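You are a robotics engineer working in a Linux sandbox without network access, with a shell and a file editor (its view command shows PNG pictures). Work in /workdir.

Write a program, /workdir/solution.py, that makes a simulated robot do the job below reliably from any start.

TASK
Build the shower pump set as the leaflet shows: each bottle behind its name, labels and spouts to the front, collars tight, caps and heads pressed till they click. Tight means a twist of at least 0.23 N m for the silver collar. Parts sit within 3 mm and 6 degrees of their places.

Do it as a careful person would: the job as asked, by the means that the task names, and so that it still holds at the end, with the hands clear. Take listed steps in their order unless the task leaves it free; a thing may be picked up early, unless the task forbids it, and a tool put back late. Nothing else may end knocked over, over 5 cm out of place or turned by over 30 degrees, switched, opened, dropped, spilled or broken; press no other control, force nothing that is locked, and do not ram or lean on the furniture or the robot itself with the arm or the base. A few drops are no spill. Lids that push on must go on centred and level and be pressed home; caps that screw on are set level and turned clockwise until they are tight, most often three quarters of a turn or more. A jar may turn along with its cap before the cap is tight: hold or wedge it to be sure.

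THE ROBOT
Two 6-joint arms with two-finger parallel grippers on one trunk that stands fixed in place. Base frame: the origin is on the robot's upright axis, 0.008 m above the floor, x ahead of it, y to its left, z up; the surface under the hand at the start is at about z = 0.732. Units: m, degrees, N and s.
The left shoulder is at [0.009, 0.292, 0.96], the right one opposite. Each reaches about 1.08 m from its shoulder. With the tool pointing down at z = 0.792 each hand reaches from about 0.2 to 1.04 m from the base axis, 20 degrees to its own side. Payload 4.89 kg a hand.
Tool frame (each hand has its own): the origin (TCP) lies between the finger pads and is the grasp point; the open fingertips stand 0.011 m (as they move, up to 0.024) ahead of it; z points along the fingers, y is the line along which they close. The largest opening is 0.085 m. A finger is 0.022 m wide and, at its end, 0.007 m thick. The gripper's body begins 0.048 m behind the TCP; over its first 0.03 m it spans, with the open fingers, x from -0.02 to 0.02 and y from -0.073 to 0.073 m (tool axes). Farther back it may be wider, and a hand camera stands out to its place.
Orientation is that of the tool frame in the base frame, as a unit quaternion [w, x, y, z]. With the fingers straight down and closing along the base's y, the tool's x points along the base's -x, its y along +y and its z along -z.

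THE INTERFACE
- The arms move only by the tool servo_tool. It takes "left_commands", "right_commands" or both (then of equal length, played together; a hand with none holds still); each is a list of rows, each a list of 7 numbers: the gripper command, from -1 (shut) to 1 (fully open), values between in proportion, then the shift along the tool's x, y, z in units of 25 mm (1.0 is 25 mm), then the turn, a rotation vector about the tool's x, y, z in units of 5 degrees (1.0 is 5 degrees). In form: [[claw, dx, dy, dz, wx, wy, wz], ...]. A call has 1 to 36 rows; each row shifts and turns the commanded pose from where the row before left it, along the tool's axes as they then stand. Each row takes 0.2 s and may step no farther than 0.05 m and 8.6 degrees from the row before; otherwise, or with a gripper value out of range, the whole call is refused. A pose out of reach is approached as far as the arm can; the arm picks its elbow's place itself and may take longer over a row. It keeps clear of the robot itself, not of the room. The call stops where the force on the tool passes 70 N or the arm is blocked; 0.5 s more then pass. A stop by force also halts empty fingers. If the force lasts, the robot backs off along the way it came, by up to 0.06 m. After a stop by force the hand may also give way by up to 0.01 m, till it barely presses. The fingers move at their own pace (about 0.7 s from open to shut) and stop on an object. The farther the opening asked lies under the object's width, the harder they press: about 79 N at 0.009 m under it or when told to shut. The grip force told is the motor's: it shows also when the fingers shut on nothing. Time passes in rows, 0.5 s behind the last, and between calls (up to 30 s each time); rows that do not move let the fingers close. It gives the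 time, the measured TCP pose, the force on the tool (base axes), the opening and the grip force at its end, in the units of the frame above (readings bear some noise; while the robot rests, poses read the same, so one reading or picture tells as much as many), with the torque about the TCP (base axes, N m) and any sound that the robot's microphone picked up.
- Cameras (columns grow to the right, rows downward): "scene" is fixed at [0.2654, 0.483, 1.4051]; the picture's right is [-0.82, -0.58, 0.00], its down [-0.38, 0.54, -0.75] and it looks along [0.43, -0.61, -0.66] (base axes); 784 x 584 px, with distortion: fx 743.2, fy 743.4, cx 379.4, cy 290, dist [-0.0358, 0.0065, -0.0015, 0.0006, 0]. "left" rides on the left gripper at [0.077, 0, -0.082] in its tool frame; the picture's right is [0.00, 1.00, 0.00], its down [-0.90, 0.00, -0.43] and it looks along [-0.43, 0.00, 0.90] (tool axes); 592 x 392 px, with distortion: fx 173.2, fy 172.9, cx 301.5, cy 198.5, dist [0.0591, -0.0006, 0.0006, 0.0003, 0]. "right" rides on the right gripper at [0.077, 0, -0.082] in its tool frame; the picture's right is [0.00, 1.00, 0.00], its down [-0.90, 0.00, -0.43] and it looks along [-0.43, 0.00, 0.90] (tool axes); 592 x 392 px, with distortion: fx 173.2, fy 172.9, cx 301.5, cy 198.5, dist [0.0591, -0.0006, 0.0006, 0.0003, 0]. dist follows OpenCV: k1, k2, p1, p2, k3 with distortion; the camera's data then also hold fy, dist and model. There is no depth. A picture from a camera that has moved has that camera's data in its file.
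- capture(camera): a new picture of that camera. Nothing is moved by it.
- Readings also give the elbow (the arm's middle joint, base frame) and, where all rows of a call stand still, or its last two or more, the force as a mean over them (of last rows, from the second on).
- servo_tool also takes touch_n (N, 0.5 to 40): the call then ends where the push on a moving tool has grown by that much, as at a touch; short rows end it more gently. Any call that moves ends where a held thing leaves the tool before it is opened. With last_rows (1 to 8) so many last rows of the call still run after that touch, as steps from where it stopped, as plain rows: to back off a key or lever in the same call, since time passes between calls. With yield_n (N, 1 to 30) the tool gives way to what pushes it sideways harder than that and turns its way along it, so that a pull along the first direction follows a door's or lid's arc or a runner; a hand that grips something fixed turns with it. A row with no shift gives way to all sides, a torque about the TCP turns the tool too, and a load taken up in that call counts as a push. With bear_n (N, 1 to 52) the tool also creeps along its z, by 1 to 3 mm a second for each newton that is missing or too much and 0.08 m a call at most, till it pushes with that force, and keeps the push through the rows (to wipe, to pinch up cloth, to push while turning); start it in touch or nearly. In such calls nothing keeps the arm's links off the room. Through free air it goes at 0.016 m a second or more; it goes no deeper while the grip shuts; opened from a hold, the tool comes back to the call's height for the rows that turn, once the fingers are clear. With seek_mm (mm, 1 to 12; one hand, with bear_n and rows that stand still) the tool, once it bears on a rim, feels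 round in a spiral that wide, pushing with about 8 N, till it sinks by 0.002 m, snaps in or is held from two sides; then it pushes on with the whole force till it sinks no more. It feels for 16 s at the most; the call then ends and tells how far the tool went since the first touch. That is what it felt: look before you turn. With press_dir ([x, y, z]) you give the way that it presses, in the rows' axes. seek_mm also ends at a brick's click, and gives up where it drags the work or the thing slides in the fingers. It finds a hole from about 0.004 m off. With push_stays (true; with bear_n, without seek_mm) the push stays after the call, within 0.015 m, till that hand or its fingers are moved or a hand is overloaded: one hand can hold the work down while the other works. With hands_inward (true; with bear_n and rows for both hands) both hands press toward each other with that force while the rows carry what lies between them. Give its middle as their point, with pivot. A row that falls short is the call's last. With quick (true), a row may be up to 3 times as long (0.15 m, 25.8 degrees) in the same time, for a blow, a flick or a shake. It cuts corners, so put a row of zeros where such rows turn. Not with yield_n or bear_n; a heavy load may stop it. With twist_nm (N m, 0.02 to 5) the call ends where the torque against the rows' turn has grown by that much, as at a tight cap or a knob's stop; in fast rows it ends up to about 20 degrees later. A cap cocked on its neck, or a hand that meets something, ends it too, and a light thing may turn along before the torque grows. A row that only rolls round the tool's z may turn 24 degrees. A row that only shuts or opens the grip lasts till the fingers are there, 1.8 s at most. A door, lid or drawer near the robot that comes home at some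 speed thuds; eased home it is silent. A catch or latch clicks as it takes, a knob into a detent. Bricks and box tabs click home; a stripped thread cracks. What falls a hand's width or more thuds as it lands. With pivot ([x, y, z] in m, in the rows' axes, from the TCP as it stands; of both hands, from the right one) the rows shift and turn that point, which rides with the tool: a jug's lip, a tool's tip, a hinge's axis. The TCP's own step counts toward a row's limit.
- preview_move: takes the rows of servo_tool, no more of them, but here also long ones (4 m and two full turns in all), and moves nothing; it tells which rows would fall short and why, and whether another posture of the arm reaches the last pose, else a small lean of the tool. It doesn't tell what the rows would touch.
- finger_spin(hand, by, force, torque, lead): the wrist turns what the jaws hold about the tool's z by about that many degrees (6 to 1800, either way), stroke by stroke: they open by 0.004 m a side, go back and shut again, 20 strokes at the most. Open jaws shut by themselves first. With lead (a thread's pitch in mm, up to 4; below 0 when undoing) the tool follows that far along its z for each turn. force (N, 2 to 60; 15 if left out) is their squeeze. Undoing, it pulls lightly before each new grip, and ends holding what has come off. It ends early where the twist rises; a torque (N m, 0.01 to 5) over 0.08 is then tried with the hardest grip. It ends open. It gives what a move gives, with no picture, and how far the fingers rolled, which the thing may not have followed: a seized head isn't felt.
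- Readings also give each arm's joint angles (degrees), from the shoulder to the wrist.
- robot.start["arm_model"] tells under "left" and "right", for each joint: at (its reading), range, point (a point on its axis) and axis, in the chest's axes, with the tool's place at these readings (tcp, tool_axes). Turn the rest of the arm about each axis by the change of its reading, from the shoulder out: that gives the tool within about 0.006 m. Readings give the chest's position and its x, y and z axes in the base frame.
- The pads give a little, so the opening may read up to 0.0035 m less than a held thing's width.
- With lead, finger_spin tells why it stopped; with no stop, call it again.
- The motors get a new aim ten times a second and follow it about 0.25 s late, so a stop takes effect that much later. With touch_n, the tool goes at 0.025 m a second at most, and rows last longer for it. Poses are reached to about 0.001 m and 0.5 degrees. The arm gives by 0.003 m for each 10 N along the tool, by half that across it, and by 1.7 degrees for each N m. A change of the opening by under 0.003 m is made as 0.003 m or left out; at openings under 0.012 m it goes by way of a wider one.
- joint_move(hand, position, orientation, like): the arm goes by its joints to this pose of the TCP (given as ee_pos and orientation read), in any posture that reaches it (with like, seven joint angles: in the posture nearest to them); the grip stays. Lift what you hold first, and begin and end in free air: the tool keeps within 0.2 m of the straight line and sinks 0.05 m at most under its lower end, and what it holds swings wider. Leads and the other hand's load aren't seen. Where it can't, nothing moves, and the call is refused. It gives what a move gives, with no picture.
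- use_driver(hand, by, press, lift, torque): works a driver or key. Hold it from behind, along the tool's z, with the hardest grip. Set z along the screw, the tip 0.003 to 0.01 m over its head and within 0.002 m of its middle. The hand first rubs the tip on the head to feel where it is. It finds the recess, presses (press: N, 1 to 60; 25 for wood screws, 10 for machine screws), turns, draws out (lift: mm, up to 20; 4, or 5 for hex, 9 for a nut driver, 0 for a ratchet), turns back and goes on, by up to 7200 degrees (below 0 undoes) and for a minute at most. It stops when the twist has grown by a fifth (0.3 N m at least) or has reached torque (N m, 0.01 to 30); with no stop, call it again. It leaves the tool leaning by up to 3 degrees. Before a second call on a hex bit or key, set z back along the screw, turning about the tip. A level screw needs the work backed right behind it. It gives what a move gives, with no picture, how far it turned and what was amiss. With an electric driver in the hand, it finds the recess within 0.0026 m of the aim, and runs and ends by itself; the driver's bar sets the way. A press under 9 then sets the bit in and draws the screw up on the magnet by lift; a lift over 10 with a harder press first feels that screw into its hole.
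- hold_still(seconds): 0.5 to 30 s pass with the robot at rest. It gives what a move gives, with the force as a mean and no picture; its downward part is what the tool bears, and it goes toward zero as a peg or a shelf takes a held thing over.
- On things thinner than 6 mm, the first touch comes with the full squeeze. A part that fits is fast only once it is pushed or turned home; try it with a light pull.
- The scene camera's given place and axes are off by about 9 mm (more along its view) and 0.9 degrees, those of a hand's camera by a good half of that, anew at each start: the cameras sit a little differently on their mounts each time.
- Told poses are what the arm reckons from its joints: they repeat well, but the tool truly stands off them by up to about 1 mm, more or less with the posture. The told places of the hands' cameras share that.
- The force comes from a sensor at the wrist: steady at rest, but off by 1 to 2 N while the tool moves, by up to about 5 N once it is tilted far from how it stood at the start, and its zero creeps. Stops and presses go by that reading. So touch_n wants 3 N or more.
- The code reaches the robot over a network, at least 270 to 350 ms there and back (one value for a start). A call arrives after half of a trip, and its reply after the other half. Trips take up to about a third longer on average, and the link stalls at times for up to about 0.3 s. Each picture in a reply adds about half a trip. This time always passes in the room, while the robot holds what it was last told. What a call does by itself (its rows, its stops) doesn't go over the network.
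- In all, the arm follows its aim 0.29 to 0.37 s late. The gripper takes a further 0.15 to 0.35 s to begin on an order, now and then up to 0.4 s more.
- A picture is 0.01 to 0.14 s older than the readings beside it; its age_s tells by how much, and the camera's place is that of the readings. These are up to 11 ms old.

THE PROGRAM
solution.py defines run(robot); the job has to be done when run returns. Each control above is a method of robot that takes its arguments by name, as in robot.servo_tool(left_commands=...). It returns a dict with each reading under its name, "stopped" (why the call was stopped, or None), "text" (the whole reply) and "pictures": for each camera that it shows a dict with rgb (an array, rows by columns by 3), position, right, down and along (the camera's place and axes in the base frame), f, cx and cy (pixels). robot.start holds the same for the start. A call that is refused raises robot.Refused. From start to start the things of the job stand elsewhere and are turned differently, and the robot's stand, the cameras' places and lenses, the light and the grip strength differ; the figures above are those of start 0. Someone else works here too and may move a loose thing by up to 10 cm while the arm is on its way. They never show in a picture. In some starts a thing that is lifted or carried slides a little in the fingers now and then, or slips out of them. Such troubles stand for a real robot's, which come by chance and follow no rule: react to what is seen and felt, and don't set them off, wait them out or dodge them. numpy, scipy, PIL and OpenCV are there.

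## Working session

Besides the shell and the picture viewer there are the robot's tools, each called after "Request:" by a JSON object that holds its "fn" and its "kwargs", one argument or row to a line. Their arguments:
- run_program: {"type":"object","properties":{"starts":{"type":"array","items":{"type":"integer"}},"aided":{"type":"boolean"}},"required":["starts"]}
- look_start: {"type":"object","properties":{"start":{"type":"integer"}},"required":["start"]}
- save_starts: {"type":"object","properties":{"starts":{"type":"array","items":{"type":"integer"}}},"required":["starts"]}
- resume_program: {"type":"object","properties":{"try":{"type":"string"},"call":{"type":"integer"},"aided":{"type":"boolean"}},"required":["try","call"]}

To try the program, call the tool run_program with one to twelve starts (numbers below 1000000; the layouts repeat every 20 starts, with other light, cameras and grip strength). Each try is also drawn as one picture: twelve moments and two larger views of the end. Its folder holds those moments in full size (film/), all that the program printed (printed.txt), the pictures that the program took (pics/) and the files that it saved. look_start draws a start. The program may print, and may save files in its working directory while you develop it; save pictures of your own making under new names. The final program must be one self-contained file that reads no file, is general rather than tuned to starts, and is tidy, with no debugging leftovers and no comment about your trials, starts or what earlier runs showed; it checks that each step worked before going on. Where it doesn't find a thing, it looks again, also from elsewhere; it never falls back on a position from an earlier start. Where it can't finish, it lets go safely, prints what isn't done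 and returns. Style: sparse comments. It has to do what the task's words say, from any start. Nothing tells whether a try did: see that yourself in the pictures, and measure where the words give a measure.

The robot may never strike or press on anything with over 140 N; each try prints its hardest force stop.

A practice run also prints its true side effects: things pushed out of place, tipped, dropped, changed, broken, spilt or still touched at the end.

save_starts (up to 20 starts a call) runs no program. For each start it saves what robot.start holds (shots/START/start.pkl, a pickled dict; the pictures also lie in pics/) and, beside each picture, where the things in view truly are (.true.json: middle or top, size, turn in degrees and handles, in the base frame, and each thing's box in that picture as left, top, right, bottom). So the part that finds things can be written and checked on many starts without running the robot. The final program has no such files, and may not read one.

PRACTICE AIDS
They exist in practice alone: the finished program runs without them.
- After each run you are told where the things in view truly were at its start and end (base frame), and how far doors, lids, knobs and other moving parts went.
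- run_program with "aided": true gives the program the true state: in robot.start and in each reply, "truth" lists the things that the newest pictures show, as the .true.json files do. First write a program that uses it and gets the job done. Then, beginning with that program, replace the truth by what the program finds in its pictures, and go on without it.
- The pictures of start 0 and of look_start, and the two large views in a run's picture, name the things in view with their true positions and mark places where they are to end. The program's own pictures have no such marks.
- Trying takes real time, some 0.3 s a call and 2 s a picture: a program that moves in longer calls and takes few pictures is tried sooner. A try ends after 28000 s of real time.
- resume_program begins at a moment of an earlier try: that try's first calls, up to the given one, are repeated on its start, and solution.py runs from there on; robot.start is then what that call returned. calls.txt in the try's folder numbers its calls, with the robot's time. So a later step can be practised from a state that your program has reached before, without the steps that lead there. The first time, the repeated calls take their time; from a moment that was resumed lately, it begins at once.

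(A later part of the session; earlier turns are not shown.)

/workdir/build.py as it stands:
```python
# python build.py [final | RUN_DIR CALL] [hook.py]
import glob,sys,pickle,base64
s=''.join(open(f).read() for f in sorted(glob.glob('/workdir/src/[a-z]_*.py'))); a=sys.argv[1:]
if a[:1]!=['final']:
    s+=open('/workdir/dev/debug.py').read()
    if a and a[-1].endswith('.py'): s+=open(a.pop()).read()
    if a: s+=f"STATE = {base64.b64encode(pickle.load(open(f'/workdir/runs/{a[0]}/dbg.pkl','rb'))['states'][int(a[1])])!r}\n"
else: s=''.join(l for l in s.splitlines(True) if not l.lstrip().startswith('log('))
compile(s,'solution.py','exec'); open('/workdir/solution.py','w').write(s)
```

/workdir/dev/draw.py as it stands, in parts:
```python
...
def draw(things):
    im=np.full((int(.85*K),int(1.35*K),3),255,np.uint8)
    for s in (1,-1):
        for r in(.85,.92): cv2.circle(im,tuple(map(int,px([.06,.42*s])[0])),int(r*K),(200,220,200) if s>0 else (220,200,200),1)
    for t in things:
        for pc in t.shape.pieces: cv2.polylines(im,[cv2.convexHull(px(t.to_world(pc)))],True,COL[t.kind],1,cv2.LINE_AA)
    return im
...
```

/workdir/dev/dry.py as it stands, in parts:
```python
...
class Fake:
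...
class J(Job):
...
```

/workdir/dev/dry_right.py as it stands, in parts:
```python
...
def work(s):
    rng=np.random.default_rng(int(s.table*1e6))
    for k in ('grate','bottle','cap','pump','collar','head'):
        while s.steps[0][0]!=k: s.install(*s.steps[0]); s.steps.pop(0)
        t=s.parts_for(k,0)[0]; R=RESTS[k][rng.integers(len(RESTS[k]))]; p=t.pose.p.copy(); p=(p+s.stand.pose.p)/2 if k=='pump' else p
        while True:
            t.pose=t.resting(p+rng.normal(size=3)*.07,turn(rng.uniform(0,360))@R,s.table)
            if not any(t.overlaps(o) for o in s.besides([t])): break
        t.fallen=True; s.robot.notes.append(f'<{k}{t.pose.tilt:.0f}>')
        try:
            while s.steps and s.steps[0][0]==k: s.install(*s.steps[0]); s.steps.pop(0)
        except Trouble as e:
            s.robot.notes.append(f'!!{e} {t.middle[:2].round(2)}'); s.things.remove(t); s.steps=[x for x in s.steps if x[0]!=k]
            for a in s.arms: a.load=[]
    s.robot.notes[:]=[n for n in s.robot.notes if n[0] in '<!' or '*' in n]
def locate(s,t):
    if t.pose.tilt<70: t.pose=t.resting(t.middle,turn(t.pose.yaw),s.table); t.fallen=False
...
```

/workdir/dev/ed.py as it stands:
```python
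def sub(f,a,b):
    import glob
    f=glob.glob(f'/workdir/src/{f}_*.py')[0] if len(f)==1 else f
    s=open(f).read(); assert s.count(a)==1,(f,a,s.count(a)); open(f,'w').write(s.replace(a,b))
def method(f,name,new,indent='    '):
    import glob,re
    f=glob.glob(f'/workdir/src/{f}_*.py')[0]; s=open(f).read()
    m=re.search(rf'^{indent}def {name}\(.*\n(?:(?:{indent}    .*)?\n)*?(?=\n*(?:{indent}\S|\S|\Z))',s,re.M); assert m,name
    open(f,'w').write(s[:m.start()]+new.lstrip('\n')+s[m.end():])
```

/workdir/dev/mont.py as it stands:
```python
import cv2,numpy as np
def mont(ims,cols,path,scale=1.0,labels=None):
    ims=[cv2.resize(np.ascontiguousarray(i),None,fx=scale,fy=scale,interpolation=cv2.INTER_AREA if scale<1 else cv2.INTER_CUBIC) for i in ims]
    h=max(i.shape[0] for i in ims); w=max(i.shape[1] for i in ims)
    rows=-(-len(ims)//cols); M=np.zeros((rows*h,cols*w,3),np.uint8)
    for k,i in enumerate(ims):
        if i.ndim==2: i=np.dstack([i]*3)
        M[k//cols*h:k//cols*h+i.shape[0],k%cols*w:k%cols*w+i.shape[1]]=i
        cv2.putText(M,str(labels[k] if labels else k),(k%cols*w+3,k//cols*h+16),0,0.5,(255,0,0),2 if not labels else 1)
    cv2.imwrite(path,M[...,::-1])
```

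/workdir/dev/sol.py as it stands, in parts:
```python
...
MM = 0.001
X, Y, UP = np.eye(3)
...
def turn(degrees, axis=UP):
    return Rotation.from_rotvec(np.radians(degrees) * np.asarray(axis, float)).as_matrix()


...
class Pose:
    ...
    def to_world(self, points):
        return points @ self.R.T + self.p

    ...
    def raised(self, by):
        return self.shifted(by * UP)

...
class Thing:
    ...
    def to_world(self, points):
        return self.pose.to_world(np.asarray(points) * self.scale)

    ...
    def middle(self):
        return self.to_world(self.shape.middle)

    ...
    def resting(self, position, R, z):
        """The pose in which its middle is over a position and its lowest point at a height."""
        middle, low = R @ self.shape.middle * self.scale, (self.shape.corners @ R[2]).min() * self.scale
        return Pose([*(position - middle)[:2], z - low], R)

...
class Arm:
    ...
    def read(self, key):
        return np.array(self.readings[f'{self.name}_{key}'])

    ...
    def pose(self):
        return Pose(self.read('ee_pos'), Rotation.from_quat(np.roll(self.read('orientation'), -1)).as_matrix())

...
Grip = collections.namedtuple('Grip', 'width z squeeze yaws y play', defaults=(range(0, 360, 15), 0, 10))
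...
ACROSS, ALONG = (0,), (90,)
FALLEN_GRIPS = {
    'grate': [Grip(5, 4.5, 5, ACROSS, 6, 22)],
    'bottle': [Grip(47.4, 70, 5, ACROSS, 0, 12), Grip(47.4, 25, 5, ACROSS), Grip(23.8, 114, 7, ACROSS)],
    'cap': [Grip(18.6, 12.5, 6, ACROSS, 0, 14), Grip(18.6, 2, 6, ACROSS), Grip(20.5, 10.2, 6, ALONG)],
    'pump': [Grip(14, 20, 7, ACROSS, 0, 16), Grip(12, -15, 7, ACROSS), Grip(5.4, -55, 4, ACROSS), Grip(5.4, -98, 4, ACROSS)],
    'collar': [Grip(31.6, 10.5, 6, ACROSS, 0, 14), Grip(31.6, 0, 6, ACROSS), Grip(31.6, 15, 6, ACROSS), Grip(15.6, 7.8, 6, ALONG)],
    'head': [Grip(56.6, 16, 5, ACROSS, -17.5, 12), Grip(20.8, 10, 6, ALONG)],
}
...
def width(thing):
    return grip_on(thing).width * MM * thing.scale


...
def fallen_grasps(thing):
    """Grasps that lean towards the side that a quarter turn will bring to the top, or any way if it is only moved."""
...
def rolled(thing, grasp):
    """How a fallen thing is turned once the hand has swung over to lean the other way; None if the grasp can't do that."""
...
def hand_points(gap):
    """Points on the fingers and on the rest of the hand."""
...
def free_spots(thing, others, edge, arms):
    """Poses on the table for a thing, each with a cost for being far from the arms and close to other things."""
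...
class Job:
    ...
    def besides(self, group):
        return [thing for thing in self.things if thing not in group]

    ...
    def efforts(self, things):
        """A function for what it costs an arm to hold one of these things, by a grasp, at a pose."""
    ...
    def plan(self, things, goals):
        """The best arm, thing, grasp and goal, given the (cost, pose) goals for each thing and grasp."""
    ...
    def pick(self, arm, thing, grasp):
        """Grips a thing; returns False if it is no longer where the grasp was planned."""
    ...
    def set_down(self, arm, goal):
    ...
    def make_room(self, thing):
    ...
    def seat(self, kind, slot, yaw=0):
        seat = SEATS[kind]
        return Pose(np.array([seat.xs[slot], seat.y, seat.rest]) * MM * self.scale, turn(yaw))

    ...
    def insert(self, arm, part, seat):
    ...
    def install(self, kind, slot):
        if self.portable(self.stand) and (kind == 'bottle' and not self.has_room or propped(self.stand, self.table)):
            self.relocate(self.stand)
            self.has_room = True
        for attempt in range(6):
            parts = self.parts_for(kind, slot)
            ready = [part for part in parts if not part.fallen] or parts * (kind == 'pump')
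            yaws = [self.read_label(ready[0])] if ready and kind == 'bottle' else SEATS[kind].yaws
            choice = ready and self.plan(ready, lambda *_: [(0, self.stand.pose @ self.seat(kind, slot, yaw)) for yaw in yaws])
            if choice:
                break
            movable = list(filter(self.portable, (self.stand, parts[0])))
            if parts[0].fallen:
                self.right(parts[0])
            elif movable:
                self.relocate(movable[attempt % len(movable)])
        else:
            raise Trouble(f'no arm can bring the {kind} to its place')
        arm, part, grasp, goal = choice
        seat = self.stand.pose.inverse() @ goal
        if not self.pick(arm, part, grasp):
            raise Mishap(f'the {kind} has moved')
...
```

```bash
cd /workdir && cat dev/t_survey.py | head -30; export OMP_NUM_THREADS=1; time python dev/t_survey.py 2>&1 | cut -c1-200
```

```text
from load import *
import os
START=pickle.load(open('shots/0/start.pkl','rb')); START.pop('pictures'); D=pickle.load(open('dev/det.pkl','rb'))
def one(s):
    t0=time.time(); P=pics(s)[:12]; j=Job(types.SimpleNamespace(start=START)); j.tour=lambda b=0:views(P,{a.name:a.mount for a in j.arms})[0]
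    try: j.survey(0)
    except Trouble as e: return print(s,e,flush=True)
    T,sc,z=as_things(true_things(P)); e=[(min(np.linalg.norm((t.pose.p-u.pose.p)[:2]) for u in j.things if u.kind==t.kind)*1e3,t.kind) for t in T+[Thing(k,Pose(p),1) for k,p,_,_ in D[s][1] if k=='cap']]
    print(s,f'scale {(j.scale/sc-1)*100:.1f}% z {(j.table-z)*1e3:.1f} med {np.median([a for a,_ in e]):.1f} worst {max(e)[0]:.1f} {max(e)[1]} {time.time()-t0:.0f}s',flush=True)
if __name__=='__main__':
    import multiprocessing as mp; cv2.setNumThreads(1); mp.Pool(2).map(one,[int(a) for a in sys.argv[1:]] or STARTS,1)
20 scale -0.2% z 0.1 med 1.1 worst 2.0 head 35s
21 scale -0.0% z -0.1 med 0.8 worst 1.5 head 35s
22 scale -0.0% z 0.0 med 0.9 worst 1.9 plate 35s
23 scale -0.2% z -0.6 med 0.7 worst 1.6 head 35s
25 scale -0.0% z 0.2 med 0.5 worst 1.0 head 36s
24 scale -0.1% z -0.2 med 0.7 worst 1.5 head 37s
26 scale -0.3% z -0.0 med 0.4 worst 0.8 pump 35s
27 scale -0.1% z -0.2 med 0.6 worst 1.9 pump 35s
28 scale -0.2% z -0.1 med 0.5 worst 372.1 cap 35s
29 scale -0.2% z -0.5 med 0.4 worst 0.9 head 34s
31 scale 0.1% z -0.8 med 1.3 worst 1.9 collar 34s
30 scale -0.2% z 0.2 med 0.6 worst 1.0 plate 36s
32 scale -0.3% z 0.2 med 0.5 worst 1.3 head 34s
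33 scale -0.1% z -0.1 med 0.6 worst 1.2 head 34s
34 scale -0.4% z 0.1 med 0.7 worst 1.7 head 34s
35 scale -0.2% z -0.9 med 0.6 worst 0.9 pump 35s
36 scale -0.1% z -0.5 med 0.9 worst 1.9 head 35s
37 scale 0.1% z 0.2 med 0.7 worst 1.0 collar 35s
38 scale 0.1% z -0.3 med 0.5 worst 0.8 stand 34s
39 scale -0.2% z -0.8 med 0.7 worst 1.3 pump 35s
real	5m50.887s
user	11m25.535s
sys	0m6.104s
```

```bash
cd /workdir && cat dev/draw.py; python - <<'EOF'
import re
s=open('dev/dry_right.py').read()
s=s.replace("s.robot.notes.append(f'!!{e} {t.middle[:2].round(2)}');","s.robot.notes.append(f'!!{e} {t.middle[:2].round(2)}'); cv2.imwrite(f'/tmp/fail_{k}_{int(s.table*1e6)}.png',draw(s.things+[Thing('edge',s.edge,3)])); pickle.dump((s.things,s.built,s.steps,s.table,s.edge,t),open(f'/tmp/fail_{k}_{int(s.table*1e6)}.pkl','wb'));")
open('dev/dry_right.py','w').write(s)
EOF
rm -f /tmp/fail_*; export OMP_NUM_THREADS=1; python dev/dry_right.py 20 21 26 2>&1 | cut -c1-100; python - <<'EOF'
import sys,glob,cv2; sys.path.insert(0,'dev')
from mont import mont
F=sorted(glob.glob('/tmp/fail_*.png')); print(F); mont([cv2.imread(f) for f in F],3,'pics/m.png')
EOF
```

```text
from load import *
COL=dict(leaflet=(255,150,150),edge=(0,0,0),stand=(150,150,150),tray=(0,0,0),grate=(90,90,160),bottle=(0,160,0),plate=(200,150,50),cap=(255,0,255),pump=(0,200,200),collar=(0,0,255),head=(255,0,0),rack=(160,80,0))
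K=330
def px(p): return np.round(np.c_[(.62-np.atleast_2d(p)[:,1])*K,(1.05-np.atleast_2d(p)[:,0])*K]).astype(np.int32)
def draw(things):
    im=np.full((int(.85*K),int(1.35*K),3),255,np.uint8)
    for s in (1,-1):
        for r in(.85,.92): cv2.circle(im,tuple(map(int,px([.06,.42*s])[0])),int(r*K),(200,220,200) if s>0 else (220,200,200),1)
    for t in things:
        for pc in t.shape.pieces: cv2.polylines(im,[cv2.convexHull(px(t.to_world(pc)))],True,COL[t.kind],1,cv2.LINE_AA)
    return im
if __name__=='__main__':
    D=pickle.load(open('dev/det.pkl','rb'))
    mont([draw([Thing(k,Pose(p,R),sc) for k,p,R,sc in D[s][1]]) for s in STARTS],4,'pics/m.png',labels=STARTS)
21 <grate123> graR*33 <bottle90> botL* botR*35 <cap180> capR*35 capL*35 <pump86> pumR*(19) pumR*35 <
20 <grate123> graL*33 <bottle90> botL*(21) botR*35 <cap180> capR*35 capL*35 <pump100> pumL* pumL*55 
26 <grate123> graL*33 <bottle90> botL* botL*35(7) <cap88> capR*35 <pump86> pumR*30(19) pumL*35 <coll
['/tmp/fail_head_732091.png', '/tmp/fail_head_744787.png', '/tmp/fail_head_749911.png']
```

View /workdir/pics/m.png

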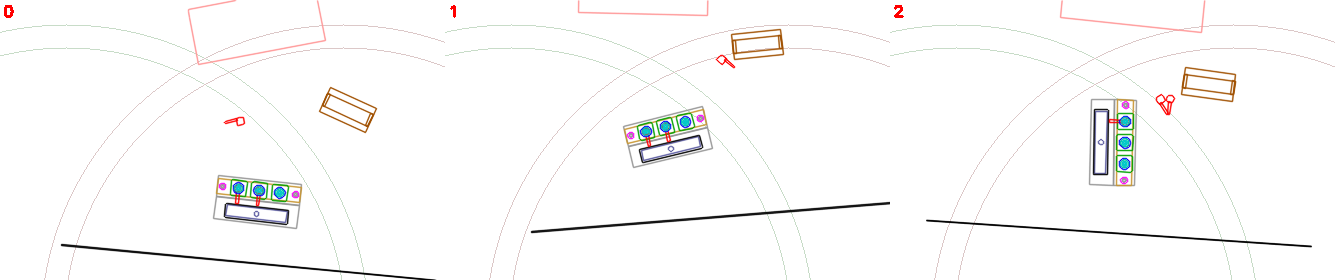

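```bash
cd /workdir && cat > /tmp/a.py <<'EOF'
import sys; sys.path.insert(0,'dev')
from dry import *
for f in sorted(glob.glob('/tmp/fail_*.pkl')):
    R=Fake(); R.width=0; j=R.job=J(R); j.things,j.built,j.steps,j.table,j.edge,t=pickle.load(open(f,'rb')); j.stand=j.built[0]; j.scale=t.scale
    print(f,t.pose.tilt,t.fallen,t.pose.R.round(2).tolist())
    for t.grip in range(len(FALLEN_GRIPS['head'])):
        e=j.efforts([t]); print(t.grip,[[round(float(e(a,t,g,t.pose)),1) for _,g in fallen_grasps(t)] for a in j.arms])
    t.grip=0; spots=free_spots(t,j.besides([t]),j.edge,j.arms)[:20]; print([(round(float(c),1),p.p[:2].round(2).tolist()) for c,p in spots][:8])
    e=j.efforts([t]); fingers=hand_points(width(t))[0]
    for _,g in fallen_grasps(t):
        Q=rolled(t,g)
        if Q is None: continue
        dip = max(2 * MM - (t.resting(UP, Q, 0) @ g).to_world(fingers)[:, 2].min(), 0)
        print('dip',round(dip*1e3,1),'tilt',round((Pose(R=Q)@g).tilt),[min(round(float(e(a,t,g,t.resting(s.p,turn(y)@Q,j.table).raised(dip))),1) for _,s in spots for y in range(0,360,45)) for a in j.arms])
EOF
OMP_NUM_THREADS=1 python /tmp/a.py
```

```text
/tmp/fail_head_732091.pkl 89.99999999999997 True [[-0.04, 0.25, 0.97], [0.15, -0.96, 0.25], [0.99, 0.16, 0.0]]
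0 [[inf, inf, 0.0, 0.0, inf, inf, inf, inf], [inf, inf, 0.0, inf, 0.0, inf, inf, inf]]
1 [[inf, inf, 0.0, 0.0, 0.0, 0.0, 0.0, inf], [0.0, 0.0, 0.0, 0.0, 0.0, 0.0, 0.0, inf]]
[(2.2, [0.68, -0.09]), (2.8, [0.68, -0.03]), (3.0, [0.74, -0.03]), (3.4, [0.68, 0.03]), (3.5, [0.62, 0.03]), (3.8, [0.74, 0.03]), (4.0, [0.68, 0.09]), (4.1, [0.62, 0.09])]
dip 0.0 tilt 125 [inf, inf]
dip 0.0 tilt 125 [0.0, 0.0]
dip 0.0 tilt 145 [0.0, 0.0]
dip 0.0 tilt 145 [0.0, 0.0]
/tmp/fail_head_744787.pkl 89.99999999999999 True [[0.1, 0.63, 0.77], [0.12, 0.76, -0.64], [-0.99, 0.16, 0.0]]
0 [[inf, inf, inf, inf, inf, inf, inf, inf], [inf, inf, inf, inf, inf, inf, inf, inf]]
1 [[inf, inf, inf, inf, inf, inf, inf, inf], [inf, inf, inf, inf, inf, inf, inf, inf]]
[(7.2, [0.56, 0.21]), (8.0, [0.5, -0.27]), (8.7, [0.5, 0.21]), (9.1, [0.5, 0.27]), (9.2, [0.5, 0.15]), (9.7, [0.5, -0.21]), (10.1, [0.44, -0.09]), (10.1, [0.44, -0.15])]
dip 0.0 tilt 125 [inf, inf]
dip 0.0 tilt 125 [0.0, 0.0]
dip 0.0 tilt 145 [0.0, 0.0]
dip 0.0 tilt 145 [0.0, 0.0]
/tmp/fail_head_749911.pkl 89.99999999999999 True [[-0.13, 0.83, -0.54], [-0.09, 0.54, 0.84], [0.99, 0.16, 0.0]]
0 [[inf, inf, inf, inf, inf, inf, inf, inf], [inf, inf, inf, inf, inf, inf, inf, inf]]
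1 [[inf, inf, inf, inf, inf, inf, inf, inf], [inf, inf, inf, inf, inf, inf, inf, inf]]
[(5.0, [0.5, -0.27]), (5.8, [0.62, 0.15]), (6.1, [0.56, 0.15]), (6.6, [0.56, 0.21]), (7.3, [0.44, -0.27]), (7.6, [0.5, 0.15]), (8.2, [0.5, 0.21]), (8.8, [0.5, 0.27])]
dip 0.0 tilt 125 [inf, inf]
dip 0.0 tilt 125 [0.0, 0.0]
dip 0.0 tilt 145 [0.0, 0.0]
dip 0.0 tilt 145 [0.0, 0.0]
```

```bash
cd /workdir && cat > /tmp/e.py <<'EOF'
import sys; sys.path.insert(0,'dev')
from ed import *
method('e','right','''
    def right(self, thing, seats):
        """Gives a fallen part a quarter turn towards standing, or else lays it where the hand has room for that."""
        thing.grip = 0
        spots = free_spots(thing, self.besides([thing]), self.edge, self.arms)[:20]
        effort, fingers = self.efforts([thing]), hand_points(width(thing))[0]

        def places(R):
            for (cost, spot), yaw in itertools.product(spots, range(0, 360, 45)):
                yield cost, thing.resting(spot.p, turn(yaw) @ R, self.table)

        def turned(_, grasp):
            R = rolled(thing, grasp)
            if R is None or thing.kind == 'pump':
                return seats * (thing.kind == 'pump')
            dip = max(2 * MM - (thing.resting(UP, R, 0) @ grasp).to_world(fingers)[:, 2].min(), 0)
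            return [(cost, pose.raised(dip)) for cost, pose in places(R)]

        choice = self.plan([thing], turned)
        if not choice:
            holds = [(arm, grasp) for arm in self.arms for _, grasp in fallen_grasps(thing)
                     if any(effort(arm, thing, grasp, pose) < np.inf for _, pose in turned(thing, grasp))]
            handy = [(cost + min([effort(arm, thing, grasp, pose) for arm, grasp in holds], default=np.inf), pose)
                     for cost, pose in places(thing.pose.R)]
            for thing.grip in range(len(FALLEN_GRIPS[thing.kind]) if thing.pose.tilt < 135 or thing.kind == 'head' else 1):
                choice = self.plan([thing], lambda *_: handy)
                if choice:
                    break
        if not choice:
            thing.grip = 0
            self.make_room(thing)
        elif self.pick(*choice[:3]):
            self.set_down(choice[0], choice[3])
            self.locate(thing)
''')
sub('e','''            choice = ready and self.plan(ready, lambda *_: [(0, self.stand.pose @ self.seat(kind, slot, yaw)) for yaw in yaws])
''','''            seats = [(0, self.stand.pose @ self.seat(kind, slot, yaw)) for yaw in yaws]
            choice = ready and self.plan(ready, lambda *_: seats)
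''')
sub('e','self.right(parts[0])','self.right(parts[0], seats)')
sub('d','Grip(20.8, 10, 6, ALONG)],','Grip(20.8, 10, 6, ALONG), Grip(6.5, 16.3, 5, ALONG, -32)],')
EOF
python /tmp/e.py; rm -f /tmp/fail_*; export OMP_NUM_THREADS=1; python dev/dry_right.py 2>&1 | cut -c1-240
```

```text
21 <grate123> graR*33 <bottle90> botL* botR*35 <cap180> capR*35 capL*35 <pump86> pumR*(19) pumR*35 <collar90> colL*35 <head90> <room> !!the head cannot be reached [ 0.86 -0.23] | sim 991s calls 333 cpu 28
20 <grate123> graL*33 <bottle90> botL*(21) botR*35 <cap180> capR*35 capL*35 <pump100> pumL* pumL*55 <collar90> colL*35 <head90> heaR* heaL*35 | sim 1086s calls 364 cpu 30
22 <grate123> graL*33 <bottle90> botL* botL*35(7) <cap180> capR*35 capL*35 <pump100> pumR*55(25) <collar90> colL*35 <head90> heaR*35 | sim 1155s calls 361 cpu 26
23 <grate123> graL*33 <bottle90> botL* botR*35 <cap180> capR*35 capR*35 <pump86> pumR*35 <collar180> colL*35 colL*35 <head90> heaL* heaL*35 | sim 1176s calls 372 cpu 28
24 <grate123> graL*33 <bottle90> botL* botL*35(7) <cap180> capR*55 capL*35 <pump86> pumR*30 pumL*35 <collar180> colL*35 colL*35 <head180> heaR*35 heaR*35 | sim 1107s calls 370 cpu 32
25 <grate123> graL*33 <bottle90> botL* botL*35 <cap88> capL*35 <pump86> pumR* pumL*35 <collar90> colL*35 <head90> heaR* heaR*35 | sim 1019s calls 348 cpu 29
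26 <grate123> graL*33 <bottle90> botL* botL*35(7) <cap88> capR*35 <pump86> pumR*30(19) pumL*35 <collar180> colL*35 colL*35 <head90> <room> !!the head cannot be reached [ 0.73 -0.21] | sim 1028s calls 331 cpu 28
27 <grate123> graL*33 <bottle90> botL* botL*35 <cap88> capR*30 capL*35 <pump86> pumR* pumL*35 <collar90> colL* colL*35 <head180> heaR*35 heaL* heaL*35 | sim 1185s calls 391 cpu 35
28 <grate123> graL*33 <bottle90> botL*35 <cap88> capR*35 <pump86> pumR*55 <collar180> colL*35 colR*35 <head90> heaL*35 | sim 983s calls 329 cpu 24
29 <grate123> graL*33 <bottle90> botL*35 <cap180> capR*35 capL*35 <pump100> pumR* pumL*55 <collar180> colL*35 colL*35 <head90> heaL* heaL*35 | sim 1126s calls 367 cpu 30
30 <grate123> graR*33 <bottle90> <room> !!the bottle cannot be reached [1.   0.15] <cap88> capR*35 <pump86> pumR*35 <collar90> colL*35 <head90> heaR*35 | sim 814s calls 275 cpu 19
31 <grate123> graL*33 <bottle90> botL*35(7) <cap180> capL*35 capR*35 <pump86> pumR*(19) pumL*35 <collar90> colL*35 <head90> heaL*35 | sim 1004s calls 335 cpu 23
32 <grate123> graL*33 <bottle90> <room> botL*35 <cap88> capR* capL*35 <pump86> pumR* pumL*35 <collar180> colL*35 colL*35 <head90> heaR*35 | sim 1200s calls 379 cpu 30
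33 <grate123> graL*33 <bottle90> botL*30 botL*35 <cap180> capR*35 capL*35 <pump86> pumL*35 <collar90> colL*35 colL*55 <head180> heaR*35 heaL*35 | sim 1087s calls 365 cpu 24
34 <grate123> graL*33 <bottle90> botL* botR*35 <cap88> capR*35 <pump86> pumR* pumR*35 <collar90> colR* colL*35 <head90> heaR*30 heaL*35 | sim 1234s calls 383 cpu 31
35 <grate123> graR*33(19) <bottle90> botR*55 botR*35(7) <cap180> capR*35 capL*35 <pump100> pumR*30 pumL*55 <collar180> colL*35 colR*35 <head90> heaR*35 | sim 1183s calls 374 cpu 29
36 <grate123> graL*33 <bottle90> <room> botL* botR*35(7) <cap88> capL*35 <pump86> pumL*55 <collar90> colL*35 <head180> heaL*35 heaR*55 | sim 1132s calls 367 cpu 28
37 <grate123> graL*33 <bottle90> botL*35 <cap180> capR*35 capL*35 <pump100> <room> <room> !!the pump cannot be reached [ 0.74 -0.2 ] <collar180> colL*35 colL*35 <head90> heaL*30 heaR*35 | sim 1035s calls 353 cpu 26
38 <grate123> graR*33 <bottle90> botL*35 <cap180> capR*35 capL*35 <pump100> pumR*35 pumL*55 <collar90> colL*35 <head90> heaL*35 | sim 1126s calls 359 cpu 27
39 <grate123> graL*33 <bottle90> botL*30 botL*35 <cap88> capR*35 <pump100> pumL*55 <collar90> colL*35 <head90> heaL* heaR*35 | sim 1056s calls 343 cpu 23
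```

```bash
cd /workdir && python build.py && cp -r src /tmp/src_026 && cat dev/tries.py | head -40
```

```text
# insertion attempts per part
import sys,glob,re
for d in sorted(glob.glob(f'/workdir/runs/{sys.argv[1]}*')):
    out=[]
    for b in open(d+'/log.txt').read().split('\n insert ')[1:]:
        k=b.split()[2]; b=re.split(r'\n (?:release|tighten) |\nTROUBLE',b)[0]
        n=len(re.findall(r'sight stand',b))-1; out.append(k[:2]+str(n) if n!=1 else '.')
    print(d[-6:],' '.join(out))
```

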